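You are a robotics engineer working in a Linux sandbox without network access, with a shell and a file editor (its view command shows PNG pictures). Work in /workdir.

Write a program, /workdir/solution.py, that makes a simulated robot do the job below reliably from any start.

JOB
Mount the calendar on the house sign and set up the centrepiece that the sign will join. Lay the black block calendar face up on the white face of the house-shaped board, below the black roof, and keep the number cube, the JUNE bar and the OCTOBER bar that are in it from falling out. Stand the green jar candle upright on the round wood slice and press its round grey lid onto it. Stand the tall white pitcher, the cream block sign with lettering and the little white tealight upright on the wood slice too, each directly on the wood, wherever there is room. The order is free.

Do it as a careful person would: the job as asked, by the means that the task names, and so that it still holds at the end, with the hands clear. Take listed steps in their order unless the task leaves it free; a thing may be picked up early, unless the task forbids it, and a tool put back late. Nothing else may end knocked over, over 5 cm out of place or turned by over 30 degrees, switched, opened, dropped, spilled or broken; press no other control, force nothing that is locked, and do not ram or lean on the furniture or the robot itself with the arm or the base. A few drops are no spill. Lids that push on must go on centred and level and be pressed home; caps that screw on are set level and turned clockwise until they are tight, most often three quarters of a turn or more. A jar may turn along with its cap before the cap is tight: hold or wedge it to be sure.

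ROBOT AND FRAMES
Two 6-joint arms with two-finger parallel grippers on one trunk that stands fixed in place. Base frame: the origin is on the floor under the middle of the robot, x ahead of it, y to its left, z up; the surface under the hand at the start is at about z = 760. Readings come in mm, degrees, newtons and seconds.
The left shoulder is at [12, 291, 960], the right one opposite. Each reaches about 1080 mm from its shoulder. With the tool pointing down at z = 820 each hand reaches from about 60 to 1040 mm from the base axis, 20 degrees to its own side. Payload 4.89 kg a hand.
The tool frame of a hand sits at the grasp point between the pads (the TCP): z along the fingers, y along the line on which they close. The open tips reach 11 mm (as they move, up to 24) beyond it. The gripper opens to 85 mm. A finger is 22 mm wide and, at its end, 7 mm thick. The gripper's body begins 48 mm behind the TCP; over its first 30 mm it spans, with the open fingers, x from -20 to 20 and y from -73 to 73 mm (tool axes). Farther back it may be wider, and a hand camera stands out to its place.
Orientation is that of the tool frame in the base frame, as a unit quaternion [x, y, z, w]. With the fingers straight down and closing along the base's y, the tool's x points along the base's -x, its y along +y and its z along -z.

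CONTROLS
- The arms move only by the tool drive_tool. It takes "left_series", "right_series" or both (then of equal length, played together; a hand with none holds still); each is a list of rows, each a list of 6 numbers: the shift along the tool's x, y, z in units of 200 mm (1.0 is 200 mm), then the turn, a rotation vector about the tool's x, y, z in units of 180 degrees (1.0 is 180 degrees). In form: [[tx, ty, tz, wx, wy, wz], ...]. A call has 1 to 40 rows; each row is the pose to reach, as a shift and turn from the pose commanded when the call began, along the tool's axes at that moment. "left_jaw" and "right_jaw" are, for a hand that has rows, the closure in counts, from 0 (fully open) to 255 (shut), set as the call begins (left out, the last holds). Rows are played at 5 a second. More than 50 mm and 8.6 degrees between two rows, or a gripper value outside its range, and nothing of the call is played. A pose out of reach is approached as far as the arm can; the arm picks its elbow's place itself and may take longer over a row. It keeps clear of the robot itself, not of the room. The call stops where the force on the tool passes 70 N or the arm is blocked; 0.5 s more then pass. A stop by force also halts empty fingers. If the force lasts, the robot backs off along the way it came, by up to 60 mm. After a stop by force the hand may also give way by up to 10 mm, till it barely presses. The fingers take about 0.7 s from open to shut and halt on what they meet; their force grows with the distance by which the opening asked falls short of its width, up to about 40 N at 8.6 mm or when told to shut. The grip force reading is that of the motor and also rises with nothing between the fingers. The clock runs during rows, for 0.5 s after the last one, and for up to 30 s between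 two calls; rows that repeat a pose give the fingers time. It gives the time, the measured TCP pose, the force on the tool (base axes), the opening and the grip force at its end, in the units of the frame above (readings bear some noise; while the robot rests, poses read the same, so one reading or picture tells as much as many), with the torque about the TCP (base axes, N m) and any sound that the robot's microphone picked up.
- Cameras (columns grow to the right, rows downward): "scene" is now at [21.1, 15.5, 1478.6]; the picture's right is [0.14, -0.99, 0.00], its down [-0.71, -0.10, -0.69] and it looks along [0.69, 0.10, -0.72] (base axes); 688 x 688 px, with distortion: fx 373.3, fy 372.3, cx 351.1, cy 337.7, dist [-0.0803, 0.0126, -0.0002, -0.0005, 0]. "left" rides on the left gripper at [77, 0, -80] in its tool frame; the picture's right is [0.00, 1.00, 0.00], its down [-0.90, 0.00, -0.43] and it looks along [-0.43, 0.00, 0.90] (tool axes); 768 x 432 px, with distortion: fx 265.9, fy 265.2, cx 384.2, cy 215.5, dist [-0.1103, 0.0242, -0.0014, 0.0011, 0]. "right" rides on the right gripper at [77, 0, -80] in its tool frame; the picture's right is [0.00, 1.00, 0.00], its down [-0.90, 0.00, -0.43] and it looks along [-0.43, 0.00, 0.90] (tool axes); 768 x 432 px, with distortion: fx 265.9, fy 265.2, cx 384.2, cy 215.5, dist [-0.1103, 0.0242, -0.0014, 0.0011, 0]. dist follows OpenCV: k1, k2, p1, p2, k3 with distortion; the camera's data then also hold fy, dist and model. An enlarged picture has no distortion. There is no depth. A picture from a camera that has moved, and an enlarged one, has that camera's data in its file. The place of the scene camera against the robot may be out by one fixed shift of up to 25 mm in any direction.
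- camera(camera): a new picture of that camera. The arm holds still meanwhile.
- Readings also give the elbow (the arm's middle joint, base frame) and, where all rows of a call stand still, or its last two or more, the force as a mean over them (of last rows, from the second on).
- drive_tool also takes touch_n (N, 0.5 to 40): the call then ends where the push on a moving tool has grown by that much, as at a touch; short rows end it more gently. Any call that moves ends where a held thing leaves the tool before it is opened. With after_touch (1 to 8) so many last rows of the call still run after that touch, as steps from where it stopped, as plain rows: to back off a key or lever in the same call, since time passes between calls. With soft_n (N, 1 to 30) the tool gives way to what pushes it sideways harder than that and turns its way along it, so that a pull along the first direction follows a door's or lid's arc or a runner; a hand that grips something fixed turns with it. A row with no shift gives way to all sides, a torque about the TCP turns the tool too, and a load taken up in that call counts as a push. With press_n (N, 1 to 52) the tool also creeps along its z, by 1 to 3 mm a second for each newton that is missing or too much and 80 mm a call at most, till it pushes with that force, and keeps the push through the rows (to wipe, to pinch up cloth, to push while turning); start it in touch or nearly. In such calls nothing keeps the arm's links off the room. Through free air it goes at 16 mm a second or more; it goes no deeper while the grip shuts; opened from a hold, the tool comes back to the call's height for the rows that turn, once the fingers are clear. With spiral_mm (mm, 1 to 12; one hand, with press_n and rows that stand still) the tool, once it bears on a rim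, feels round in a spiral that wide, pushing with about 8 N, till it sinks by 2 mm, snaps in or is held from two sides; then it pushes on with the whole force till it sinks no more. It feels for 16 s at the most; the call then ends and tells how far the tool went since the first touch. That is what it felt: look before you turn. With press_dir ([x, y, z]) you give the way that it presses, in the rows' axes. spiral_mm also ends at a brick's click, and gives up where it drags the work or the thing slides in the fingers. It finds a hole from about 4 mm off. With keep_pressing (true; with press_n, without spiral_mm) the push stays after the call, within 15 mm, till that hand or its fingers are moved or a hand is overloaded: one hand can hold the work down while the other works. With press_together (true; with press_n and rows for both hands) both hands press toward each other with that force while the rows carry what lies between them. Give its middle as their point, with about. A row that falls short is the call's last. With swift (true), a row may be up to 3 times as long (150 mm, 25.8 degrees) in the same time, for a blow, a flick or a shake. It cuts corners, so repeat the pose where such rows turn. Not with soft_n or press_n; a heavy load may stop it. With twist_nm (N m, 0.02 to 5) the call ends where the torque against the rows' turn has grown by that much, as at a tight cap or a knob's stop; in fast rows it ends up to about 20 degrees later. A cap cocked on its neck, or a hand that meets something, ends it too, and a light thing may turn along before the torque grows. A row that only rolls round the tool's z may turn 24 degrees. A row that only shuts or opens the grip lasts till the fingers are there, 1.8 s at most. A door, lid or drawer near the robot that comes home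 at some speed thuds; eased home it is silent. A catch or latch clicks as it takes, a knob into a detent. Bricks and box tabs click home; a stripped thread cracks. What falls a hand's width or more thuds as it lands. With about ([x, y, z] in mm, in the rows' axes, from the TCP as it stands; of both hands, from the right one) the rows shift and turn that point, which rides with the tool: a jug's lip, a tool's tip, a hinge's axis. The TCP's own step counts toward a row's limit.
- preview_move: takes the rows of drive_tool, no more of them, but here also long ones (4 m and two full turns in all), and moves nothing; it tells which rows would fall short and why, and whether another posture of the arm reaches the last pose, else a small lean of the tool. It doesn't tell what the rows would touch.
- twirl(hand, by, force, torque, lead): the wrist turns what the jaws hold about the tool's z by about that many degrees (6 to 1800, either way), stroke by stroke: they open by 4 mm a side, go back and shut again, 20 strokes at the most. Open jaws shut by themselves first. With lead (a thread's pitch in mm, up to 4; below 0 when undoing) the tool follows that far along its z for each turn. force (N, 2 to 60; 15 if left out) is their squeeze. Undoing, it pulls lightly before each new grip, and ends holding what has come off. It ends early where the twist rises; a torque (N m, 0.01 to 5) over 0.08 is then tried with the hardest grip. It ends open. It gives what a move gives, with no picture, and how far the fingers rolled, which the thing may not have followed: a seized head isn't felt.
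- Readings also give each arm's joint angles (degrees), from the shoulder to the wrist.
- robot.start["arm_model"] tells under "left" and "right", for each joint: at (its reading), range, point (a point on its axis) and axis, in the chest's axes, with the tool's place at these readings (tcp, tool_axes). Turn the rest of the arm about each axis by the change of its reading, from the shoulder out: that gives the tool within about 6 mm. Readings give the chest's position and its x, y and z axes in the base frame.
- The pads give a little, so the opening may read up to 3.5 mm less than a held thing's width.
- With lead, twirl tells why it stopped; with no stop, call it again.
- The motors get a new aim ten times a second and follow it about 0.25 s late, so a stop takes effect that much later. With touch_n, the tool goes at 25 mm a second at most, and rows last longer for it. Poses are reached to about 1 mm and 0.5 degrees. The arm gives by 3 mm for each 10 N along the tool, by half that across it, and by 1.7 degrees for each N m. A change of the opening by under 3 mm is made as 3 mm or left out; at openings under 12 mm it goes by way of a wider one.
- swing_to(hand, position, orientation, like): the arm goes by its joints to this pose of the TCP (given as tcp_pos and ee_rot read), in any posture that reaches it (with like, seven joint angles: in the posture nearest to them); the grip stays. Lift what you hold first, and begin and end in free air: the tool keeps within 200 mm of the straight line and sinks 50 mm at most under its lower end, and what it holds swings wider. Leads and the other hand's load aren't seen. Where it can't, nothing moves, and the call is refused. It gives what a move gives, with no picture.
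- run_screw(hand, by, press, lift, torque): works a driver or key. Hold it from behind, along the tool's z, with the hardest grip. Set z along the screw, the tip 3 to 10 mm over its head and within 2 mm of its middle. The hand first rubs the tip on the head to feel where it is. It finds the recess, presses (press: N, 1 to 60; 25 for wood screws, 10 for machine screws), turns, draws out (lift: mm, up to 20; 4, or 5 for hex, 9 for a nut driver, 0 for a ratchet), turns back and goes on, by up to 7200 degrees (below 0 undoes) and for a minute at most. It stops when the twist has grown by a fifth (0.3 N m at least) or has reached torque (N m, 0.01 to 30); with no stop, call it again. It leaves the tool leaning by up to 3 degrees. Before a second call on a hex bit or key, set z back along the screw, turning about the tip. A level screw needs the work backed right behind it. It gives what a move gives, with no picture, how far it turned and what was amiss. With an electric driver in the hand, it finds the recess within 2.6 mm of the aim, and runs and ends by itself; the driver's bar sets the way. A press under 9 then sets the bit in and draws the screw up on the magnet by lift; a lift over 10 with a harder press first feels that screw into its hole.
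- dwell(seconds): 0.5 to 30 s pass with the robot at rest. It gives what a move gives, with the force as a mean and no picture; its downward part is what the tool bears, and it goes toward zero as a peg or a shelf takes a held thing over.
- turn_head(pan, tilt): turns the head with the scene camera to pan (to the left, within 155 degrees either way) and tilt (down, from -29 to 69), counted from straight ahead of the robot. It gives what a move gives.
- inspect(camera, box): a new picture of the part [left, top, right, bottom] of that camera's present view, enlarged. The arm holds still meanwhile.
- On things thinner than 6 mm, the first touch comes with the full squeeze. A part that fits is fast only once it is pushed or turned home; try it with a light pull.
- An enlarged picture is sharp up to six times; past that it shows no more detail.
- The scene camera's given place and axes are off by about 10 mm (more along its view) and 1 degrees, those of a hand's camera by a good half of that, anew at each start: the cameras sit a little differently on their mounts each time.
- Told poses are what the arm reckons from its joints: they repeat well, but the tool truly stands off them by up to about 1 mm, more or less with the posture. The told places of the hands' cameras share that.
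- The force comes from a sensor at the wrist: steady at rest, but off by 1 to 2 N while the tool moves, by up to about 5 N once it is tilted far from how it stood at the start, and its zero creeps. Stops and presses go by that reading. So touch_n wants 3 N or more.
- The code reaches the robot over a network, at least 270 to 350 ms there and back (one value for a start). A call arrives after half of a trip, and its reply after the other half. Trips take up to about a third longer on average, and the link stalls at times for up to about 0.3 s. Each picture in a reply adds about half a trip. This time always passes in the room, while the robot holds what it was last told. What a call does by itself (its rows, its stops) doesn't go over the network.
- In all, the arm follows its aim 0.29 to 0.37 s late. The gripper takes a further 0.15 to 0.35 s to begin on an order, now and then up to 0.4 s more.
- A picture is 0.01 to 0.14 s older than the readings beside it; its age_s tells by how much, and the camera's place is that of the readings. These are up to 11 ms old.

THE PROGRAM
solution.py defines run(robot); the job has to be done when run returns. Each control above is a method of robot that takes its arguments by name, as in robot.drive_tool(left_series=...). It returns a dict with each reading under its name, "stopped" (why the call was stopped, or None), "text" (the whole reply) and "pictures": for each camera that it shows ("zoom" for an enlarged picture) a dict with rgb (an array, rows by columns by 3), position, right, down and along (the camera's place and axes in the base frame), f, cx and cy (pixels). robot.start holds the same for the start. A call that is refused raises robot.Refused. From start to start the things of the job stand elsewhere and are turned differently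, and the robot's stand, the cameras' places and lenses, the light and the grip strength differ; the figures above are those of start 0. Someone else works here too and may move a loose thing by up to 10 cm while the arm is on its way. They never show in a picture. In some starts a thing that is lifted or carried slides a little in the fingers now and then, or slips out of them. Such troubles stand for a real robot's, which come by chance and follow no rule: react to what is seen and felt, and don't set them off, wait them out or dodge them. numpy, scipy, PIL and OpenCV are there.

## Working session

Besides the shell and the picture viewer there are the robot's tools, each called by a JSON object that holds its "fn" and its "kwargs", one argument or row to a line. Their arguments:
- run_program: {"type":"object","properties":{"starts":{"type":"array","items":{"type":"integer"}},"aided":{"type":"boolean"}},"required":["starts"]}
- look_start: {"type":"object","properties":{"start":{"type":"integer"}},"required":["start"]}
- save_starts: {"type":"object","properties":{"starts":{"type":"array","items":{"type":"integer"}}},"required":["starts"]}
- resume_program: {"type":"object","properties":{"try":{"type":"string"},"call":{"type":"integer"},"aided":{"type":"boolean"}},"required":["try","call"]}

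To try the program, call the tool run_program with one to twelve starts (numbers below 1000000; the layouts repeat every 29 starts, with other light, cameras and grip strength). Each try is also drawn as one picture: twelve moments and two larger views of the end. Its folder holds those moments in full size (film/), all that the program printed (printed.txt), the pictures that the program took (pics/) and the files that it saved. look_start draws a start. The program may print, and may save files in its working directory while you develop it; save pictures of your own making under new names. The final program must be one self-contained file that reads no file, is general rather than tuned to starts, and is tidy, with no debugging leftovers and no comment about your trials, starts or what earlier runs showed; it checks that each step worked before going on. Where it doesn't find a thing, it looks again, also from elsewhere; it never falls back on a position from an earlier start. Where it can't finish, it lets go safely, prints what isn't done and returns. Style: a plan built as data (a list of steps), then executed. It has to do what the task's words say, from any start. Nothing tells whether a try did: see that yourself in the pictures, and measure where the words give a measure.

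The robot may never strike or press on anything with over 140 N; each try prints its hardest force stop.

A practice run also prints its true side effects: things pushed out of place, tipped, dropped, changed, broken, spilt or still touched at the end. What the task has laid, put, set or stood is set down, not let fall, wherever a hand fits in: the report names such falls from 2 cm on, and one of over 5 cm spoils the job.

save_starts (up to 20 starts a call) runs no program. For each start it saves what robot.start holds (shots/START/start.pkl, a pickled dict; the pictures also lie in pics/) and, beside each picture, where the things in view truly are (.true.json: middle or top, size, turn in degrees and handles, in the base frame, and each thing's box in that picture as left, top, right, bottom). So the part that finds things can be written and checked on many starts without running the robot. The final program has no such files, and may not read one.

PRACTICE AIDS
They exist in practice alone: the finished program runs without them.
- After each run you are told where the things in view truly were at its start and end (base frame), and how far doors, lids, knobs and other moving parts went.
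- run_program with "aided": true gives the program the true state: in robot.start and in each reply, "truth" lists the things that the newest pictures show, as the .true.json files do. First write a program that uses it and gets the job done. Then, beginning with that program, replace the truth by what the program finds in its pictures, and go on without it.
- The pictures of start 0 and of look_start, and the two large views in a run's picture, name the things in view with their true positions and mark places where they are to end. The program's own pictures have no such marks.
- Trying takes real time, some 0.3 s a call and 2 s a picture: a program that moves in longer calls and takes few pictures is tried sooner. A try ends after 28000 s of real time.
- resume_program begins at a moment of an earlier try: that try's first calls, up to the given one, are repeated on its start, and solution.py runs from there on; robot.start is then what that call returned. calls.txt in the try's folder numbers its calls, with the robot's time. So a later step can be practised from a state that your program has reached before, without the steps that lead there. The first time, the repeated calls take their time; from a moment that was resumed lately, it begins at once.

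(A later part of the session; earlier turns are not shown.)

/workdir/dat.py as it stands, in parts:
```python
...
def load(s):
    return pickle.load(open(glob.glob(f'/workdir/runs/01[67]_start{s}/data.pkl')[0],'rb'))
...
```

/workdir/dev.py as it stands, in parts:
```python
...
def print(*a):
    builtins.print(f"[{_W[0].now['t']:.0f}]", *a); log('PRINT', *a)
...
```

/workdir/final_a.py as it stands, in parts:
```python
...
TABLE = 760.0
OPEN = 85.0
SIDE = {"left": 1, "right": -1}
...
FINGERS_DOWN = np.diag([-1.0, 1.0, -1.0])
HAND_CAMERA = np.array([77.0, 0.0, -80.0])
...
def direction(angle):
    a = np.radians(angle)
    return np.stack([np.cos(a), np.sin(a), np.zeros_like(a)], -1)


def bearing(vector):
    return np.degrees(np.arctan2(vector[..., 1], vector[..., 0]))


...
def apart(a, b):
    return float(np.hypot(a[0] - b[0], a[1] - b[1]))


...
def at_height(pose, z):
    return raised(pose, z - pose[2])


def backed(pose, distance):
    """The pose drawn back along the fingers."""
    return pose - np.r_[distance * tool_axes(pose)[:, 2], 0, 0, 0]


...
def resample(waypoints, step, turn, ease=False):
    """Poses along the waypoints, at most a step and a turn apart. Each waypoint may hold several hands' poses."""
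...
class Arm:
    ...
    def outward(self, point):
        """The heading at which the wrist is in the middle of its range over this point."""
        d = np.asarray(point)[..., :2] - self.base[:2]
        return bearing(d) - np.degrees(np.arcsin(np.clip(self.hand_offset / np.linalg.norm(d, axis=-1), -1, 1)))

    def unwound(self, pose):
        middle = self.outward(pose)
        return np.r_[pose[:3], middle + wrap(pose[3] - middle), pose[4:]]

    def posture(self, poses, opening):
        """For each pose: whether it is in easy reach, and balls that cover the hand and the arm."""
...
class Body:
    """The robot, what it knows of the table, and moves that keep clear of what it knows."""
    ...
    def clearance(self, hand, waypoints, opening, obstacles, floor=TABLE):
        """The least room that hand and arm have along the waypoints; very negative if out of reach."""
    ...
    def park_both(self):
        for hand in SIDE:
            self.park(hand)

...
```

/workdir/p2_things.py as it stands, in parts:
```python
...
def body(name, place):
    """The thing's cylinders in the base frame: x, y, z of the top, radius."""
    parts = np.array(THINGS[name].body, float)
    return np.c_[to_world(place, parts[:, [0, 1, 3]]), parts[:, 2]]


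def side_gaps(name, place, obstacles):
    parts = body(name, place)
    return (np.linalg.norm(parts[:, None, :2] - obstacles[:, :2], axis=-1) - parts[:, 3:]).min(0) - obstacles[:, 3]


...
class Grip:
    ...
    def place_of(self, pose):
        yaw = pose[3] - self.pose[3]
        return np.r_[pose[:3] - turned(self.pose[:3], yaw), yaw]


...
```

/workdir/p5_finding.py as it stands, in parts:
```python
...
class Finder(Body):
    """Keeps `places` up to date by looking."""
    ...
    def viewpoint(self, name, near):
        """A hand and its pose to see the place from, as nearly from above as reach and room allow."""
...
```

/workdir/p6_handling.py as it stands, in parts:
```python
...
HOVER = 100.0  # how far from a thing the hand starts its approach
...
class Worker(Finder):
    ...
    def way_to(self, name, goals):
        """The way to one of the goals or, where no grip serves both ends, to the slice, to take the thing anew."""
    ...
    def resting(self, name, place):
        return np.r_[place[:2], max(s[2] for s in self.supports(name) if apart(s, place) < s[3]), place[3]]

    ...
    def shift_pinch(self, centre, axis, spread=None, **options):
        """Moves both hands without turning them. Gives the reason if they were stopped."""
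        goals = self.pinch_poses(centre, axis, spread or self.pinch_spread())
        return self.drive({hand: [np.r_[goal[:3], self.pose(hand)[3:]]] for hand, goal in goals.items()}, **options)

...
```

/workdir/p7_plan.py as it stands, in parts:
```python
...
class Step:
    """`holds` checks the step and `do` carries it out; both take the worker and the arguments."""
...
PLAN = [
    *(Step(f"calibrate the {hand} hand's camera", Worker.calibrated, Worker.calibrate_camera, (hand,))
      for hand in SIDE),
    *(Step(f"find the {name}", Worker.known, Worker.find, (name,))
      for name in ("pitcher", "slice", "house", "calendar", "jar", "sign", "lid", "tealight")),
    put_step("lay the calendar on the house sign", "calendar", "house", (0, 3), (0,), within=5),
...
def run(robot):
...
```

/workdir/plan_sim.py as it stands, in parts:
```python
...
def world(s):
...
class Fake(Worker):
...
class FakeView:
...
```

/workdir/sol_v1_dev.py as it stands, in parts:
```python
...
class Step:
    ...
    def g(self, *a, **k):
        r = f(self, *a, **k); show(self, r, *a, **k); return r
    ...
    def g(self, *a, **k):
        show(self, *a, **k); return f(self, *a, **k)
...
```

```bash
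cd /workdir && sed -n 760,1160p solution.py
```

```text
HOVER = 100.0  # how far from a thing the hand starts its approach
ROOMY = 20.0   # a clearance beyond which more is no better
ANY_YAW = tuple(range(0, 360, 15))
PINCH_TILT, PINCH_FORCE = 15.0, 20.0
PINCH_HEIGHT, PINCH_SPREAD = 15.3, 38.5  # each TCP from the lid's foot and from its axis, with the tips on its edge


class Worker(Finder):
    """Picks things up and sets them down."""

    def __init__(self, robot):
        super().__init__(robot)
        self.blocked = []
        self.lid_pressed = False

    def goals(self, support, spot, yaws):
        """Places on the support; the spot is in its own frame on the house and in the base's axes on the slice."""
        origin = self.places[support] + [0, 0, THINGS[support].body[0][3], 0]
        origin[3] *= support == "house"
        return [np.r_[to_world(origin, [*spot, 0]), origin[3] + yaw] for yaw in yaws]

    def is_put(self, name, support, spot, yaws, within):
        self.find(support)
        self.find(name)
        place = self.places[name]
        return any(apart(place, goal) < within and place[2] == goal[2]
                   and abs(wrap(place[3] - goal[3])) * bool(THINGS[name].period) < within
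                   for goal in self.goals(support, spot, yaws))

    def put(self, name, support, spot, yaws, _):
        goals = self.goals(support, spot, yaws)
        way = self.way_to(name, goals) or self.way_aside(name, goals)
        if not way:
            raise Blocked(f"there is no way to take the {name} to the {support}")
        self.transfer(*way)

    def way_to(self, name, goals):
        """The way to one of the goals or, where no grip serves both ends, to the slice, to take the thing anew."""
        place = self.places[name]
        starts = [place] if THINGS[name].period else [np.r_[place[:3], yaw] for yaw in ANY_YAW]
        picks, puts = self.stances(name, starts, picking=True), self.stances(name, goals)
        way = self.best_way(name, picks, puts)
        if not way and picks and name == "calendar" and self.known("slice"):
            stages = [stage for stage in self.goals("slice", (40, 0), ANY_YAW)
                      if self.stances(name, [stage], among=puts)]
            way = self.best_way(name, picks, self.stances(name, stages, among=picks))
        return way

    def way_aside(self, name, goals):
        """The way to set the tall pitcher aside on bare table, so that an arm gets past it to the thing."""
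        pitcher, view = self.places.get("pitcher"), self.last_view.get("pitcher")
        if name == "pitcher" or pitcher is None or pitcher[2] != TABLE:
            return None
        for distance, angle in product((90, 140, 190), np.arange(0.0, 360, 30)):
            aside = pitcher + np.r_[distance * direction(angle), 0]
            ground = np.vstack([ring(radius, 0, 36) for radius in (20, 40, 60, 80)]) + aside[:3]
            tones, shown = view.sample(ground[None])
            hidden = np.linalg.norm(ground - pitcher[:3], axis=1) < 100
            if (hidden | (shown & (view.colour_fit(tones, "pale") > 0.3))).all():
                self.places["pitcher"] = aside
                frees = self.way_to(name, goals)
                self.places["pitcher"] = pitcher
                if frees and (way := self.way_to("pitcher", [aside])):
                    return way
        return None

    def stances(self, name, places, picking=False, among=None):
        """For each hand and grip, the poses that hold the thing at these places with room, each with its cost."""
        found = {}
        for place in places:
            obstacles = self.obstacles(name, place[2])
            spare = ROOMY if picking else spare_room(name, place, obstacles)
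            for hand, grip in product(SIDE, GRIPS[name]) if among is None else among:
                pose = self.arms[hand].unwound(grip.pose_at(place))
                room = min(spare, self.clearance(hand, [pose, backed(pose, HOVER)], grip.wide, obstacles, place[2]))
                if room > 3:
                    cost = max(0, ROOMY - room) + max(0, 15 - grip.wide + grip.width) / 2
                    cost += abs(pose[4]) / 5 + grip.pose[2] / 8
                    cost += abs(pose[3] - self.arms[hand].outward(pose)) / 40 + apart(pose, self.arms[hand].base) / 100
                    cost += self.clutter(name, pose, grip) if picking else 0
                    found.setdefault((hand, grip), []).append((cost, pose))
        return found

    def clutter(self, name, pose, grip):
        """The cost of finger tips that come down low where the picture shows edges, or where they were blocked."""
        cost = 15 * sum(apart(pose, other) < 15 and abs(wrap(pose[3] - other[3], 180)) < 25 for other in self.blocked)
        if name == "tealight":
            foot = np.r_[self.places[name][:3], pose[3]]
            for side in (-1, 1):
                tip = [[(x, side * (grip.wide / 2 + y), 4) for x in range(-15, 16)] for y in range(14)]
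                tones, _ = self.last_view[name].sample(np.array([to_world(foot, row) for row in tip]))
                cost += 200 * np.hypot(*np.gradient(tones[..., 0])).mean()
        return cost

    def best_way(self, name, picks, puts):
        """The cheapest hand, grip and free route between these stances, as arguments for `transfer`."""
        pairs = [(pick_cost + put_cost + abs(pick[3] - put[3]) / 40, hand, grip, pick, put)
                 for hand, grip in picks if (hand, grip) in puts
                 for (pick_cost, pick), (put_cost, put) in product(picks[hand, grip], puts[hand, grip])]
        obstacles = self.obstacles(name)
        for extra, (_, hand, grip, pick, put) in product((0, 25, 60, 100), sorted(pairs, key=lambda p: p[0])[:8]):
            for route in self.routes(name, grip, pick, put):
                route = raised(route, extra)
                if self.clearance(hand, route, grip.width, obstacles) > 8 and all(
                        spare_room(name, grip.place_of(pose), obstacles) > 8 for pose in route):
                    return name, hand, grip, pick, route
        return None

    def routes(self, name, grip, pick, put):
        """Lines of poses close over the table and over whatever is low, those with least height to fall first."""
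        low = self.obstacles(name)
        low = low[low[:, 2] < TABLE + 40]
        found = []
        for bend in range(-160, 161, 40):
            middle = (pick + put) / 2 + np.r_[bend * direction(bearing(put - pick) + 90), 0, 0, 0]
            if bend and middle[0] < min(pick[0], put[0]):
                continue
            route, risk = resample([pick, middle, put], 12, 4), 0
            for pose in route:
                place = grip.place_of(pose)
                foot = low[side_gaps(name, place, low) < 20, 2].max(initial=0) + 10
                foot = max(foot, TABLE + THINGS[name].lift)
                pose[2] = foot + grip.pose[2]
                risk += (foot - self.resting(name, place)[2]) ** 2
            found.append((risk, route))
        return [route for _, route in sorted(found, key=lambda entry: entry[0])]

    def transfer(self, name, hand, grip, pick, route):
        self.use_only(hand)
        self.travel(hand, backed(pick, HOVER))
        self.check_again(hand, name, self.places[name])
        try:
            unloaded = self.take(name, hand, grip, pick)
            try:
                self.carry(hand, grip, route)
            finally:
                if self.holding(hand, grip):
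                    self.set_down(hand, grip, unloaded)
                self.places[name] = self.resting(name, grip.place_of(self.pose(hand)))
        finally:
            self.set_jaws([hand], grip.wide)
            self.move({hand: [backed(self.pose(hand), HOVER)]}, step=20)

    def holding(self, hand, grip):
        return max(2.0, grip.width - 5) < self.opening(hand) < grip.width + 4

    def take(self, name, hand, grip, pick):
        """Grips the thing. Gives the upward force that the hand read while it was empty."""
        self.move({hand: [backed(pick, 55)]}, step=15, rest=3, jaw=grip.wide)
        self.settle({hand: backed(pick, 55)})
        if self.drive({hand: [pick]}, step=4, touch_n=4):
            self.blocked.append(pick)
            raise Trouble(f"the fingers met something on their way to the {name}")
        self.settle({hand: pick})
        unloaded = self.force(hand)[2]
        self.set_jaws([hand], grip.squeeze)
        if not self.holding(hand, grip):
            raise Trouble(f"the fingers closed to {self.opening(hand):.0f} mm, not on the {name}")
        return unloaded

    def carry(self, hand, grip, route):
        """Feels its way along the route, a little higher after each touch; goes back if it cannot get past."""
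        passed = 0
        for extra in (0, 12, 24, 36):
            ahead = raised(route[passed:], extra)
            stopped = self.drive({hand: ahead[:1]}, step=6, rest=1) or self.drive({hand: ahead}, touch_n=3.5)
            if not stopped:
                return self.settle({hand: ahead[-1]}, within=1.2)
            if not self.holding(hand, grip):
                raise Trouble(stopped)
            passed += max(0, int(np.abs(ahead - self.pose(hand)).sum(1).argmin()) - 1)
        self.move({hand: raised(route[passed::-1], extra)})
        raise Trouble("the way is barred")

    def set_down(self, hand, grip, unloaded):
        """Lowers the thing until what is under it takes its weight."""
        weight = float(np.clip(unloaded - self.force(hand)[2], 0, 8))
        lowest = at_height(self.pose(hand), TABLE + grip.pose[2] - 4)
        self.drive({hand: [lowest]}, step=2, touch_n=3 + 0.7 * weight)

    def resting(self, name, place):
        return np.r_[place[:2], max(s[2] for s in self.supports(name) if apart(s, place) < s[3]), place[3]]

    # The lid is wider than the gripper opens: four finger tips, two of each hand, hold it by its edge.

    def pinch_poses(self, centre, axis, spread):
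        return {hand: self.arms[hand].unwound(np.r_[centre + side * spread * direction(axis),
                                                    axis - 90 - 90 * side, PINCH_TILT, 0])
                for hand, side in SIDE.items()}

    def pinch_axis(self, centres):
        """The direction between the two hands that leaves them most room at all these places."""
        def beside(centre):
            return np.array([part for part in self.obstacles("lid") if apart(part, centre) > 20])

        def room(axis):
            return min(ROOMY, *(self.clearance(hand, [pose, raised(pose, HOVER)], OPEN, beside(centre))
                                for centre in centres for spread in (PINCH_SPREAD, PINCH_SPREAD + 14)
                                for hand, pose in self.pinch_poses(centre, axis, spread).items()))

        axis = max(np.arange(30.0, 151, 10), key=lambda axis: room(axis) - abs(axis - 90) / 10)
        if room(axis) < 2:
            raise Blocked("there is no room for two hands round the lid")
        return axis

    def pinch_middle(self):
        return (self.pose("left") + self.pose("right"))[:3] / 2

    def pinch_spread(self):
        return apart(self.pose("left"), self.pose("right")) / 2

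    def shift_pinch(self, centre, axis, spread=None, **options):
        """Moves both hands without turning them. Gives the reason if they were stopped."""
        goals = self.pinch_poses(centre, axis, spread or self.pinch_spread())
        return self.drive({hand: [np.r_[goal[:3], self.pose(hand)[3:]]] for hand, goal in goals.items()}, **options)

    def squeeze(self, centre, axis, zero):
        """Brings the hands level with each other round the centre and makes them push with the pinch force."""
        for _ in range(8):
            push = (self.force("left") - self.force("right") - zero) @ direction(axis) / 2
            level = abs(self.pose("left")[2] - self.pose("right")[2]) < 1
            if abs(push - PINCH_FORCE) < 3.5 and level and np.abs(self.pinch_middle() - centre).max() < 0.8:
                break
            spread = self.pinch_spread() - np.clip(0.22 * (PINCH_FORCE - push), -2.5, 3)
            self.shift_pinch(centre, axis, max(spread, PINCH_SPREAD - 3), step=4, rest=2)
        if push < PINCH_FORCE / 2 or abs(self.pinch_spread() - PINCH_SPREAD) > 2.5:
            raise Trouble("the lid is not between the fingers")

    def with_lid_pinched(self, tips, goal, action):
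        """Closes both hands in on the lid's edge, `tips` over its foot, runs the action and lets go."""
        lid, loose = self.places["lid"], PINCH_SPREAD + 14
        centre = lid[:3] + (PINCH_HEIGHT + tips) * UP
        axis = self.pinch_axis([centre] if goal is None else [centre, goal])
        for hand in ("right", "left"):
            self.travel(hand, self.pinch_poses(centre + HOVER * UP, axis, loose + 20)[hand])
        self.check_again("right", "lid", lid)
        try:
            above = self.pinch_poses(centre + 30 * UP, axis, loose)
            self.move({hand: [pose] for hand, pose in above.items()}, step=15, rest=2)
            self.settle(above)
            if self.shift_pinch(centre, axis, step=4, touch_n=4):
                raise Trouble("the fingers met something on their way to the lid")
            self.settle(self.pinch_poses(centre, axis, loose))
            zero = self.force("left") - self.force("right")
            self.shift_pinch(centre, axis, PINCH_SPREAD + 2, step=2, rest=2)
            self.squeeze(centre, axis, zero)
            action(centre, axis, zero)
        finally:
            for _ in range(3):
                if not self.shift_pinch(self.pinch_middle(), axis, loose, step=3):
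                    break
            self.shift_pinch(self.pinch_middle() + HOVER * UP, axis, loose + 20, step=15)

    def bring_lid(self, goal, height, axis, zero):
        """Takes the pinched lid over to the goal at this height and lowers it until it rests."""
        start = self.pinch_middle()
        over = [np.r_[start[:2] + share * (goal - start)[:2], height] for share in (0, 0.5, 1)]
        for point in (start + 15 * UP, *over, goal + 12 * UP):
            if self.shift_pinch(point, axis, step=14, ease=True, rest=2):
                self.squeeze(self.pinch_middle(), axis, zero)
            self.places["lid"] = self.resting("lid", np.r_[point, 0])
            self.squeeze(point, axis, zero)
        hanging = (self.force("left") + self.force("right"))[2]
        for above in range(8, -7, -2):
            self.shift_pinch(goal + above * UP, axis, step=4, rest=2)
            if (self.force("left") + self.force("right"))[2] - hanging > 3:
                return
        raise Trouble("the lid did not come to rest")

    def lid_is_laid(self):
        self.find("lid")
        if not self.lid_is_on():
            self.find("jar")
        return self.lid_is_on()

    def lay_lid(self):
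        """Lays the lid on the jar, or back where it was if it finds no rest there."""
        if self.places["jar"][2] == TABLE:
            raise Blocked("the jar is not on the slice yet")
        seat = self.places["jar"][:3] + (LID_SEAT + PINCH_HEIGHT) * UP

        def carry(origin, axis, zero):
            try:
                self.bring_lid(seat, seat[2] + 16, axis, zero)
            except Trouble:
                self.squeeze(self.pinch_middle(), axis, zero)
                self.bring_lid(origin, seat[2] + 16, axis, zero)
                raise

        self.lid_pressed = False
        self.with_lid_pinched(0, seat, carry)

    def lid_is_fast(self):
        return self.lid_pressed and self.lid_fast and self.lid_is_on()

    def press_lid(self):
        """Presses the lid home with shut fingers. A lid that lies off the middle is first brought in line."""
        if not self.lid_is_laid():
            raise Blocked("the lid is not on the jar")
        if apart(self.places["lid"], self.places["jar"]) > 2.5:
            self.centre_lid()
        top = self.places["lid"][:3] + (THINGS["lid"].height + tip_reach(0)) * UP
        poses = [np.r_[top, self.arms["right"].outward(top) + turn, 0, 0] for turn in (0, 45, -45, 90, -90)]
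        pose = max(poses, key=lambda p: min(ROOMY, self.clearance("right", p, 0, self.obstacles(above=top[2]))))
        self.use_only("right")
        self.travel("right", raised(pose, 60))
        try:
            self.move({"right": [raised(pose, 12)]}, step=10, rest=4, jaw=0)
            self.drive({"right": [raised(pose, -5)]}, step=2, touch_n=4)
            self.drive({"right": [self.pose("right")]}, rest=7, press_n=35)
            self.lid_pressed = True
        finally:
            self.move({"right": [raised(pose, HOVER)]}, step=20)
        if not self.lid_fast:
            self.centre_lid()

    def centre_lid(self):
        """Finger tips that span both the lid's edge and the jar's wall push the two into line."""
        def note(*_):
            self.places["jar"][:2] = self.places["lid"][:2] = self.pinch_middle()[:2]

        self.with_lid_pinched(-10, None, note)


# ---------------------------------------------------------------- the plan

@dataclass(frozen=True)
class Step:
    """`holds` checks the step and `do` carries it out; both take the worker and the arguments."""
    what: str
    holds: Callable
    do: Callable
    arguments: tuple = ()


def put_step(what, name, support, spot, yaws=ANY_YAW, within=14):
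    return Step(what, Worker.is_put, Worker.put, (name, support, spot, yaws, within))


PLAN = [
    *(Step(f"calibrate the {hand} hand's camera", Worker.calibrated, Worker.calibrate_camera, (hand,))
      for hand in SIDE),
    *(Step(f"find the {name}", Worker.known, Worker.find, (name,))
      for name in ("pitcher", "slice", "house", "calendar", "jar", "sign", "lid", "tealight")),
    put_step("lay the calendar on the house sign", "calendar", "house", (0, 3), (0,), within=5),
    put_step("stand the tealight on the wood slice", "tealight", "slice", (102, -12)),
    put_step("stand the jar candle on the wood slice", "jar", "slice", (22, -75)),
    put_step("stand the block sign on the wood slice", "sign", "slice", (-88, 8), (-90, 90)),
    Step("lay the lid on the jar", Worker.lid_is_laid, Worker.lay_lid),
    Step("press the lid home", Worker.lid_is_fast, Worker.press_lid),
    put_step("stand the pitcher on the wood slice", "pitcher", "slice", (22, 70)),
]
ROUNDS, TRIES = 3, 6


def carry_out(worker, step):
    """Checks the step and does it until it holds. Gives whether it holds and whether it was brought about."""
    for attempt in range(TRIES + 1):
        try:
            if step.holds(worker, *step.arguments):
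                return True, attempt > 0
            if attempt < TRIES:
                step.do(worker, *step.arguments)
        except Trouble as trouble:
            print(f"{step.what}: {trouble}")
            if isinstance(trouble, Blocked):
                break
    return False, False


def work_through(worker):
    """Takes the steps in order; one that fails waits until another has changed something.

    Gives the steps that do not hold, and whether any was brought about.
    """
    pending, waiting, begun, any_work = list(PLAN), [], Counter(), False
    while pending:
        step = pending.pop(0)
        begun[step] += 1
        holds, worked = carry_out(worker, step)
        any_work |= worked
        if not holds:
            waiting.append(step)
        elif worked:
            pending = [other for other in waiting if begun[other] < ROUNDS] + pending
            waiting = [other for other in waiting if other not in pending]
    return waiting, any_work


def run(robot):
    worker = Worker(robot)
    for _ in range(ROUNDS):
        undone, any_work = work_through(worker)
        if not any_work:
            break
    try:
        worker.park_both()
    except Trouble as trouble:
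        print(f"draw the hands back: {trouble}")
    print("Not done: " + "; ".join(step.what for step in undone) if undone else "All done.")
```

```bash
cd /workdir; cat build.sh; ls; cut -c1-170 runs/035_start421/calls.txt | head -70
```

```text
#!/bin/bash
# ./build.sh [extra dev file appended]
cd /workdir; cat p1_geometry.py p2_things.py p3_vision.py p4_motion.py p5_finding.py p6_handling.py p7_plan.py "$@" > solution.py
D.pkl
__pycache__
build.sh
collect.py.txt
dat.py
dev.py
ends.py
exp1.py
exp2.py
exp3.py
exp_head.py
exp_state.py
final_a.py
grid.py
lg.sh
lib.py
mont.py
odd.py
old
p1_geometry.py
p2_things.py
p3_vision.py
p4_motion.py
p5_finding.py
p6_handling.py
p7_plan.py
pics
pics.py
plan_sim.py
replay.py
runs
shots
sol_v1_dev.py
solution.py
start0
tr.py
vis.py
1 1.3 s drive_tool
2 4.1 s drive_tool
3 6.7 s drive_tool
4 7.0 s inspect
5 9.6 s drive_tool
6 9.9 s inspect
7 12.4 s drive_tool
8 12.8 s inspect
9 15.3 s drive_tool
10 15.6 s inspect
11 18.1 s drive_tool
12 18.5 s inspect
13 21.3 s drive_tool
14 21.6 s inspect
15 24.5 s drive_tool
16 24.8 s inspect
17 33.4 s drive_tool
18 38.2 s drive_tool
19 42.6 s drive_tool
20 42.9 s inspect
21 45.5 s drive_tool
22 45.8 s inspect
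23 48.4 s drive_tool
24 48.8 s inspect
25 50.9 s drive_tool
26 51.2 s inspect
27 53.7 s drive_tool
28 54.0 s inspect
29 56.9 s drive_tool
30 57.2 s inspect
31 60.0 s drive_tool
32 60.3 s inspect
33 73.3 s drive_tool
34 74.9 s turn_head
35 75.2 s inspect
36 75.7 s inspect
37 76.2 s inspect
38 82.2 s drive_tool
39 82.5 s inspect
40 87.9 s drive_tool
41 88.2 s inspect
42 92.3 s drive_tool
43 92.7 s inspect
44 101.0 s drive_tool
45 101.3 s inspect
46 106.9 s drive_tool
47 110.7 s drive_tool
48 111.0 s inspect
49 117.0 s drive_tool
50 117.3 s inspect
51 121.1 s drive_tool
52 121.4 s inspect
53 124.7 s drive_tool
54 125.0 s inspect
55 127.9 s drive_tool
56 128.3 s inspect
57 131.3 s drive_tool
58 131.6 s inspect
59 136.8 s drive_tool
60 142.6 s drive_tool
61 142.9 s inspect
62 146.5 s drive_tool
63 147.8 s drive_tool
64 151.7 s drive_tool
65 154.1 s drive_tool
66 156.9 s drive_tool
67 163.9 s drive_tool
68 166.6 s drive_tool
69 169.6 s drive_tool
70 171.6 s drive_tool
```

```bash
cd /workdir && cat plan_sim.py; cat tr.py; cat dev.py; cat exp_state.py
```

```text
import sys,pickle,time,types
from solution import *
from tr import truth
N={'block calendar':'calendar','house sign front top':'house','wood slice top':'slice','jar candle':'jar','candle lid':'lid','block sign':'sign','tealight':'tealight','white pitcher':'pitcher'}
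def world(s):
    T=truth(s); P={}
    for n,m in N.items():
        if n not in T: continue
        t=T[n]; c=np.r_[t.get('centre',t.get('top'))[:2],760.,t['yaw']]
        if m=='pitcher': c[:3]=to_world(c,[0,-19.5,0])
        P[m]=c
    P.setdefault('house',P['slice']+[345,-107,0,-12])
    P.setdefault('lid',P['slice']+[-110,-260,0,0]); return P
class Fake(Worker):
    def clutter(self,*a): return 0
    def transfer(self,name,hand,grip,pick,route):
        put=route[-1]; fall=[grip.place_of(p)[2]-self.resting(name,grip.place_of(p))[2] for p in route]
        self.places[name]=self.resting(name,grip.place_of(put)); self.log.append(f'{name[:3]}:{hand[0]} h{pick[3]:.0f}>{put[3]:.0f} t{pick[4]:.0f} n{len(route)} f{np.mean(fall):.0f}/{max(fall):.0f}'+(' w%d'%grip.width if name=='calendar' else ''))
class FakeView:
    def colour_fit(s,t,c): return np.ones(t.shape[:-1])
    def __init__(s,c): s.c=c
    def sample(s,p):
        r=p[...,:2]-s.c[:2]; ok=(r[...,0]>-175)&(r[...,0]<110)&(r[...,1]>175)&(r[...,1]<600)
        return np.zeros(p.shape,np.float32),ok
def sim(s,P):
    w=Fake(types.SimpleNamespace(start=pickle.load(open(f'/workdir/shots/{s}/start.pkl','rb')))); w.places=P; w.log=[]; w.last_view['pitcher']=FakeView(P['slice'])
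    for st in PLAN:
        try:
            if st.do==Worker.put:
                if st.arguments[0] not in P: w.log.append('?'+st.arguments[0]); continue
                w.put(*st.arguments)
                for _ in range(3):
                    if st.arguments[0]=='calendar' and P['calendar'][2]!=765: w.put(*st.arguments)
            if st.do==Worker.lay_lid:
                w.log.append('axis %d'%w.pinch_axis([P['lid'][:3]+15.3*UP,P['jar'][:3]+100.3*UP])); P['lid']=P['jar']+[0,0,85,0]
        except Trouble as e: w.log.append('!!! '+str(e))
    return w.log
if __name__=='__main__':
  for s in range(29):
    t0=time.time(); print(s,' | '.join(sim(s,world(s))),round(time.time()-t0,1))
import json,sys
def truth(s):
    T={}
    for c in ('scene','left','right'):
        for t in json.load(open(f'/workdir/shots/{s}/pics/000_{c}.true.json'))['things']:
            n=t['name']+(' top' if 'top' in t else '')
            T.setdefault(n,t)
    return T
if __name__=='__main__':
  for n in ['block calendar','house sign front top','jar candle','candle lid','white pitcher','block sign','tealight','wood slice','wood slice top','glue gun']:
    print(n)
    for s in range(29):
        t=truth(s).get(n)
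        print('  ',s, None if t is None else (t.get('centre',t.get('top')),t.get('size'),t.get('yaw'),t.get('foot_top_z')))
  print({n for s in range(29) for n in truth(s)})


# ======== development harness (not part of the final program)
import pickle, time, functools, builtins, traceback
np.set_printoptions(precision=1, suppress=True, linewidth=200)
_LOG = []; _W = []; _PICS = []
def log(*a):
    t = _W[0].now['t'] if _W else 0
    with open('log.txt', 'a') as f: f.write(f'[{t:6.1f} #{len(_LOG)}] ' + ' '.join(str(x) for x in a) + '\n')
def print(*a):
    builtins.print(f"[{_W[0].now['t']:.0f}]", *a); log('PRINT', *a)
def _wrap(cls, name, show):
    f = getattr(cls, name)
    def g(self, *a, **k):
        r = f(self, *a, **k); show(self, r, *a, **k); return r
    setattr(cls, name, g)
def _before(cls, name, show):
    f = getattr(cls, name)
    def g(self, *a, **k):
        show(self, *a, **k); return f(self, *a, **k)
    setattr(cls, name, g)
def _call(self, r, control, **k):
    if not _W: _W.append(self)
    _LOG.append(control)
    if control == 'drive_tool':
        hs = [h for h in SIDE if h + '_series' in k]
        opt = {x: y for x, y in k.items() if 'series' not in x}
        heard = [l for l in r['text'].splitlines() if l.startswith('heard')]
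        log('   drive', len(k[hs[0] + '_series']), opt, *[f"{h[0]} {self.pose(h)} F{self.force(h)} w{self.opening(h)}" for h in hs], r['stopped'] or '', *heard)
    if control == 'inspect': _PICS.append((len(_LOG), k['camera'], r['pictures']['zoom']))
_wrap(Body, 'call', _call)
_wrap(Finder, 'locate', lambda s, r, v, n, near: log('locate', n, 'pic', len(_PICS), f'{r[0]:.2f}', r[1], 'near', near))
_before(Worker, 'transfer', lambda s, n, h, g, pick, route: log('TRANSFER', n, h, pick, '->', route[-1], 'w', g.width, 'z', ''.join(f'{z - g.pose[2] - 760:.0f} ' for z in route[::3, 2])))
def _check(self, hand, name, place, f=Finder.check_again):
    pic = self.picture; keep = []
    self.picture = lambda *a: keep.append(pic(*a)) or keep[-1]
    try: return f(self, hand, name, place)
    finally:
        del self.picture
        if keep:
            q, p = fit_outline(View(keep[0], self.fixes[hand]), THINGS[name], place); log('check', name, 'pic', len(_PICS), f'{q:.2f}', p - place)
Finder.check_again = _check
def _take(self, name, hand, grip, pick, f=Worker.take):
    sj = self.set_jaws
    def spy(hands, opening):
        q, p = fit(self.view(hand, [100, 60, 668, 432]), THINGS[name], self.places[name]); log('atgrip', name, 'pic', len(_PICS), f'{q:.2f}', p - self.places[name])
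        sj(hands, opening)
    self.set_jaws = spy
    try: return f(self, name, hand, grip, pick)
    finally: del self.set_jaws
_run = run
def run(robot):
    try: _run(robot)
    finally:
        if _W:
            log('END', _W[0].places)
            pickle.dump((_PICS, _W[0].fixes), open('pics.pkl', 'wb'))
import re
def restore(robot, run, call):
    if 'arm_model' not in robot.start:
        s = pickle.load(open('/workdir/shots/0/start.pkl', 'rb')); robot.start['arm_model'] = s['arm_model']
    robot.start.setdefault('pictures', {}).setdefault('scene', pickle.load(open('/workdir/shots/0/start.pkl', 'rb'))['pictures']['scene'])
    w = Worker(robot); w.fixes = pickle.load(open(f'/workdir/runs/{run}/pics.pkl', 'rb'))[1]
    for l in open(f'/workdir/runs/{run}/log.txt'):
        m = re.search(r'#(\d+)\] locate (\w+) pic \d+ ([\d.]+) \[(.*?)\]', l)
        if m and int(m[1]) <= call and float(m[3]) > 0.6: w.places[m[2]] = np.array([float(x) for x in m[4].split()])
    return w
```

```bash
cd /workdir && cat > /tmp/r421.py <<'E'
import sys; sys.path.insert(0,'/workdir')
from plan_sim import *
np.set_printoptions(precision=1,suppress=True,linewidth=200)
s=421%29
P=world(s); print(P)
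w=Fake(types.SimpleNamespace(start=pickle.load(open(f'/workdir/shots/{s}/start.pkl','rb')))); w.places=P; w.log=[]; w.last_view['pitcher']=FakeView(P['slice'])
goals=w.goals('house',(0,3),(0,))
name,hand,grip,pick,route=w.way_to('calendar',goals)
print(hand,grip,pick,route[-1])
arm=w.arms[hand]
spot = np.array([330, 620 * SIDE[hand], TABLE + 420]); start = np.r_[spot, arm.outward(spot), 0, 0]
goal=arm.unwound(backed(pick,HOVER)); print(start,goal, arm.outward(goal))
obstacles=w.obstacles()
def aloft(pose, z):
    pose = at_height(pose, max(z, pose[2]))
    inward = np.r_[direction(bearing(arm.base - pose[:3])), 0, 0, 0]
    steps = [pose + inward * distance for distance in range(0, 300, 20)]
    return steps[int(arm.posture(steps, OPEN)[0].argmax())]
routes = [[goal]] + [[aloft(start, z), aloft(goal, z), goal] for z in TABLE + np.array([150, 240, 330, 420])]
for r in routes:
    ps=resample([start,*r],20,8)[1:]
    reached=arm.posture(ps,OPEN)[0]
    print(w.clearance(hand,ps,OPEN,obstacles),''.join('.x'[not a] for a in reached), r)
E
python /tmp/r421.py; sed -n 57,75p runs/035_start421/calls.txt; ls runs/035_start421
```

```text
{'calendar': array([896., 151., 760.,  94.]), 'house': array([ 915.,  -37.,  760., -102.]), 'slice': array([570.,  70., 760., -90.]), 'jar': array([ 584., -201.,  760.,   95.]), 'lid': array([ 460., -190.,  760.,  -90.]), 'sign': array([ 547., -500.,  760., -163.]), 'tealight': array([ 776.,  -38.,  760., -112.]), 'pitcher': array([573.3, 510.3, 760. ,  82. ])}
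left Grip(pose=(np.float64(1.8338486044865654), np.float64(-46.0), np.float64(31.158479735014282), 180, 10, 0), wide=72, squeeze=0, width=51) [941.8 156.  791.2 -86.   10.    0. ] [620.1 114.9 826.2 -15.   10.    0. ]
[ 330.  620. 1180.   60.    0.    0.] [940.5 173.4 889.6 -86.   10.    0. ] -7.228924057355277
18.936059750244894 ......................................... [array([940.5, 173.4, 889.6, -86. ,  10. ,   0. ])]
24.93988042502261 ........................................... [array([ 330.,  620., 1180.,   60.,    0.,    0.]), array([921.3, 178.8, 910. , -86. ,  10. ,   0. ]), array([940.5, 173.4, 889.6, -86. ,  10. ,   0. ])]
63.036079055535865 ............................................. [array([ 330.,  620., 1180.,   60.,    0.,    0.]), array([ 902. ,  184.2, 1000. ,  -86. ,   10. ,    0. ]), array([940.5, 173.4, 889.6, -86. ,  10. ,   0. ])]
76.45482870517749 ............................................... [array([ 330.,  620., 1180.,   60.,    0.,    0.]), array([ 863.5,  194.9, 1090. ,  -86. ,   10. ,    0. ]), array([940.5, 173.4, 889.6, -86. ,  10. ,   0. ])]
76.45482870517749 .................................................. [array([ 330.,  620., 1180.,   60.,    0.,    0.]), array([ 805.7,  211.1, 1180. ,  -86. ,   10. ,    0. ]), array([940.5, 173.4, 889.6, -86. ,  10. ,   0. ])]
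57 131.3 s drive_tool
58 131.6 s inspect
59 136.8 s drive_tool
60 142.6 s drive_tool
61 142.9 s inspect
62 146.5 s drive_tool
63 147.8 s drive_tool
64 151.7 s drive_tool
65 154.1 s drive_tool
66 156.9 s drive_tool
67 163.9 s drive_tool
68 166.6 s drive_tool
69 169.6 s drive_tool
70 171.6 s drive_tool
71 173.8 s drive_tool
72 174.2 s inspect
73 176.3 s drive_tool
74 176.7 s inspect
75 181.3 s drive_tool
calls.txt
film
film.png
pics
printed.txt
solution.py
```

```bash
cd /workdir && cat > /tmp/r421b.py <<'E'
import sys,glob,json; sys.path.insert(0,'/workdir')
from plan_sim import *
np.set_printoptions(precision=1,suppress=True,linewidth=200)
for f in sorted(glob.glob('/workdir/runs/035_start421/pics/*_zoom.json'))[14:36]:
    j=json.load(open(f))
    R=np.column_stack([j['right'],j['down'],j['along']])
    C=np.column_stack([[0,1,0],[-0.9,0,-0.43],[-0.43,0,0.9]]); 
    u,_,vt=np.linalg.svd(R@C.T); A=u@vt
    ang=Rotation.from_matrix(A@FINGERS_DOWN).as_euler('ZYX',degrees=True)*[1,-1,1]
    print(f[-14:], j.get('camera'), np.array(j['position'])-A@HAND_CAMERA, ang)
E
python /tmp/r421b.py
```

```text
/045_zoom.json None [  73.3    0.2 1381.3] [-179.9  -70.5   -0. ]
/046_zoom.json None [  73.3    0.2 1381.3] [-179.9  -70.5   -0. ]
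/047_zoom.json None [  73.3    0.2 1381.3] [-179.9  -70.5   -0. ]
/050_zoom.json None [ 670.   546.9 1191.9] [24.1 -6.9 -0. ]
/053_zoom.json None [ 649.7   41.  1109.7] [-21.7  -7.4  -0.1]
/055_zoom.json None [ 848.6   -9.8 1047.3] [-19.8  23.   -0.1]
/058_zoom.json None [908.7 146.4 983.2] [-9.4 13.4 -0.3]
/062_zoom.json None [ 659.9 -193.7 1021.8] [ 8.6 -7.3  0. ]
/065_zoom.json None [ 619.8 -533.3 1005.6] [-25.1  -6.9   0.1]
/067_zoom.json None [ 478.5 -150.7 1029.6] [17.1 -7.1  0.1]
/070_zoom.json None [849.1 -75.6 948.8] [-27.2  -7.1  -0.1]
/072_zoom.json None [ 626.   107.2 1108.7] [33.1 -7.1  0.5]
/075_zoom.json None [836.1 -68.9 950.3] [-26.7  -7.2  -0.2]
/079_zoom.json None [780.3 -35.5 887.8] [-14.7   0.1   0.2]
/093_zoom.json None [ 632.2   45.3 1109.6] [-21.9  -7.4   0. ]
/095_zoom.json None [734.8  35.9 975.7] [-20.1  -6.9  -0.2]
/099_zoom.json None [ 881.7  -44.7 1056.1] [16.  12.9 -0. ]
/103_zoom.json None [900.5 151.6 977.7] [-9.3 13.1  0.4]
/105_zoom.json None [ 631.8   46.8 1108.6] [-21.7  -6.7  -0.4]
/109_zoom.json None [ 650.4 -192.3 1017.5] [ 8.8 -7.  -0.3]
/111_zoom.json None [ 584.1 -249.5  948.6] [ 0.1 -0.1  0.1]
/124_zoom.json None [ 626.4  107.8 1107.5] [33.2 -7.1  0.2]
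```

```bash
cd /workdir && cat > /tmp/r421c.py <<'E'
import sys; sys.path.insert(0,'/workdir')
from plan_sim import *
np.set_printoptions(precision=1,suppress=True,linewidth=200)
s=421%29
P=world(s)
w=Fake(types.SimpleNamespace(start=pickle.load(open(f'/workdir/shots/{s}/start.pkl','rb')))); w.places=P; w.log=[]
w.at_work='right'
hand,goal=w.viewpoint('house',P['house'])
arm=w.arms[hand]
start=np.array([849.1,-75.6,948.8,-27.2,-7.1,-0.1])
print(hand,start,goal, arm.posture([start,goal],OPEN)[0])
obstacles=w.obstacles()
def aloft(pose, z):
    pose = at_height(pose, max(z, pose[2]))
    inward = np.r_[direction(bearing(arm.base - pose[:3])), 0, 0, 0]
    steps = [pose + inward * distance for distance in range(0, 300, 20)]
    return steps[int(arm.posture(steps, OPEN)[0].argmax())]
routes = [[goal]] + [[aloft(start, z), aloft(goal, z), goal] for z in TABLE + np.array([150, 240, 330, 420])]
for r in routes:
    ps=resample([start,*r],20,8)[1:]
    reached=arm.posture(ps,OPEN)[0]
    print(w.clearance(hand,ps,OPEN,obstacles),''.join('.x'[not a] for a in reached), r)
E
python /tmp/r421c.py
```

```text
right [849.1 -75.6 948.8 -27.2  -7.1  -0.1] [ 882.1  -46.4 1056.9   15.9   13.     0. ] [ True  True]
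-999.0 xxxxx... [array([ 882.1,  -46.4, 1056.9,   15.9,   13. ,    0. ])]
-999.0 .xxxxx.... [array([849.1, -75.6, 948.8, -27.2,  -7.1,  -0.1]), array([ 882.1,  -46.4, 1056.9,   15.9,   13. ,    0. ]), array([ 882.1,  -46.4, 1056.9,   15.9,   13. ,    0. ])]
-999.0 ....xxxx.... [array([ 830.8,  -83.6, 1000. ,  -27.2,   -7.1,   -0.1]), array([ 882.1,  -46.4, 1056.9,   15.9,   13. ,    0. ]), array([ 882.1,  -46.4, 1056.9,   15.9,   13. ,    0. ])]
-999.0 .........xx....... [array([ 794.1,  -99.6, 1090. ,  -27.2,   -7.1,   -0.1]), array([ 863.9,  -54.7, 1090. ,   15.9,   13. ,    0. ]), array([ 882.1,  -46.4, 1056.9,   15.9,   13. ,    0. ])]
-999.0 ................xxxx......... [array([ 739.1, -123.6, 1180. ,  -27.2,   -7.1,   -0.1]), array([ 827.4,  -71.2, 1180. ,   15.9,   13. ,    0. ]), array([ 882.1,  -46.4, 1056.9,   15.9,   13. ,    0. ])]
```

```bash
cd /workdir && nproc && cat > fuzz.py <<'E'
"""fuzz.py MODULE N [move]: runs the whole plan on a kinematic stand-in over the 29 layouts with noise; lists the troubles."""
import sys,pickle,types,importlib,io,contextlib,time,os
os.environ['OMP_NUM_THREADS']=os.environ['OPENBLAS_NUM_THREADS']='1'
import numpy as np
S=importlib.import_module(sys.argv[1]); globals().update({k:v for k,v in vars(S).items() if not k.startswith('__')})
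from plan_sim import world,FakeView
MOVE=len(sys.argv)>3
class V(FakeView):
    def hide(s,*a): pass
def install(s,seed):
    rng=np.random.default_rng(seed*100+s); T=world(s)
    T.setdefault('tealight',T['slice']+[206,-180,0,0]); T.setdefault('sign',T['slice']+[0,-480,0,30]); T.setdefault('pitcher',T['slice']+[-30,400,0,30])
    def shove(n):
        for _ in range(50):
            p=T[n]+np.r_[rng.uniform(30,100)*direction(rng.uniform(0,360))[:2],0,rng.uniform(-20,20)]
            others=np.vstack([body(m,q) for m,q in T.items() if m!=n])
            if side_gaps(n,p,others).min()>10 and p[0]>T['slice'][0]-150: T[n]=p; return
    moved=None
    if MOVE: moved=rng.choice(['calendar','jar','sign','tealight','pitcher','lid']); shove(moved)
    st=pickle.load(open(f'/workdir/shots/{s}/start.pkl','rb'))
    class W(S.Worker):
        def __init__(w,robot):
            Body.__init__(w,robot); w.fixes,w.last_view,w.overview={}, {}, []; w.blocked=[]; w.lid_pressed=False
            w.P={h:Body.pose(w,h) for h in SIDE}
        def pose(w,h): return w.arms[h].unwound(w.P[h])
        def drive(w,paths,**k):
            for h,p in paths.items(): w.P[h]=np.array(p[-1],float)+rng.normal(0,1,6)*[.5,.5,.5,.25,.25,.25]
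        def settle(w,*a,**k): pass
        def call(w,*a,**k): pass
        def force(w,h): return np.zeros(3)
        def picture(w,*a): return None
        def view(w,*a): return V(T['slice'])
        def calibrate_camera(w,h):
            real=S.calibrate; S.calibrate=lambda p: np.zeros(6)
            try: Finder.calibrate_camera(w,h)
            finally: S.calibrate=real
        def guesses(w,n):
            if n in w.places: yield w.places[n]
            else: w.park_both()
            for _ in range(2): yield T[n]+np.r_[rng.normal(0,14,2),0,0]
        def locate(w,v,n,near): return (0.9,T[n]+np.r_[rng.normal(0,.7,2),0,rng.normal(0,.5)]) if apart(near,T[n])<140 else (0,near)
        def check_again(w,*a): pass
        def clutter(w,*a): return rng.uniform(0,6) if a[0]=='tealight' else 0
        def holding(w,*a): return True
        def set_down(w,h,g,u):
            w.P[h]=at_height(w.P[h],w.resting(w.n,g.place_of(w.P[h]))[2]+g.pose[2])
        def transfer(w,n,*a):
            w.n=n; before=w.places[n]; super().transfer(n,*a); T[n]=w.places[n]+np.r_[rng.normal(0,1.2,2),0,rng.normal(0,1)]
        def squeeze(w,*a): pass
        def bring_lid(w,goal,height,axis,zero):
            w.shift_pinch(goal,axis); T['lid']=T['jar']+[0,0,85,0]; w.places['lid']=T['lid'].copy(); w.lid_fast=True
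        def centre_lid(w): pass
    S.Worker=W
    return types.SimpleNamespace(start=st),moved
BASE=S.Worker
def one(a):
    s,seed=a; S.Worker=BASE; robot,moved=install(s,seed); out=io.StringIO(); t=time.time()
    S.PLAN[:]=[S.Step(p.what,getattr(S.Worker,p.holds.__name__),getattr(S.Worker,p.do.__name__),p.arguments) for p in S.PLAN]
    with contextlib.redirect_stdout(out): S.run(robot)
    return s,seed,moved,out.getvalue().strip().splitlines(),time.time()-t
if __name__=='__main__':
    import multiprocessing as mp
    a,b=(map(int,sys.argv[2].split(':')) if ':' in sys.argv[2] else (0,int(sys.argv[2])))
    jobs=[(s,k) for k in range(a,b) for s in range(29)]; bad=odd=0
    with mp.Pool(os.cpu_count()) as pool:
        for s,k,m,lines,t in pool.imap(one,jobs):
            if lines!=['All done.']:
                odd+=1; bad+=lines[-1]!='All done.'; print(s,k,m,round(t),dict(Counter(lines)),flush=True)
    print(len(jobs),'runs',odd,'odd',bad,'failed')
E
time timeout 560 python fuzz.py final_a 2
```

```text
2
15 0 None 3 {'lay the calendar on the house sign: the right hand finds no free way': 7, 'All done.': 1}
23 1 None 2 {'lay the calendar on the house sign: the right hand finds no free way': 5, 'All done.': 1}
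58 runs 2 odd 0 failed
real	0m56.192s
user	1m50.356s
sys	0m0.206s
```

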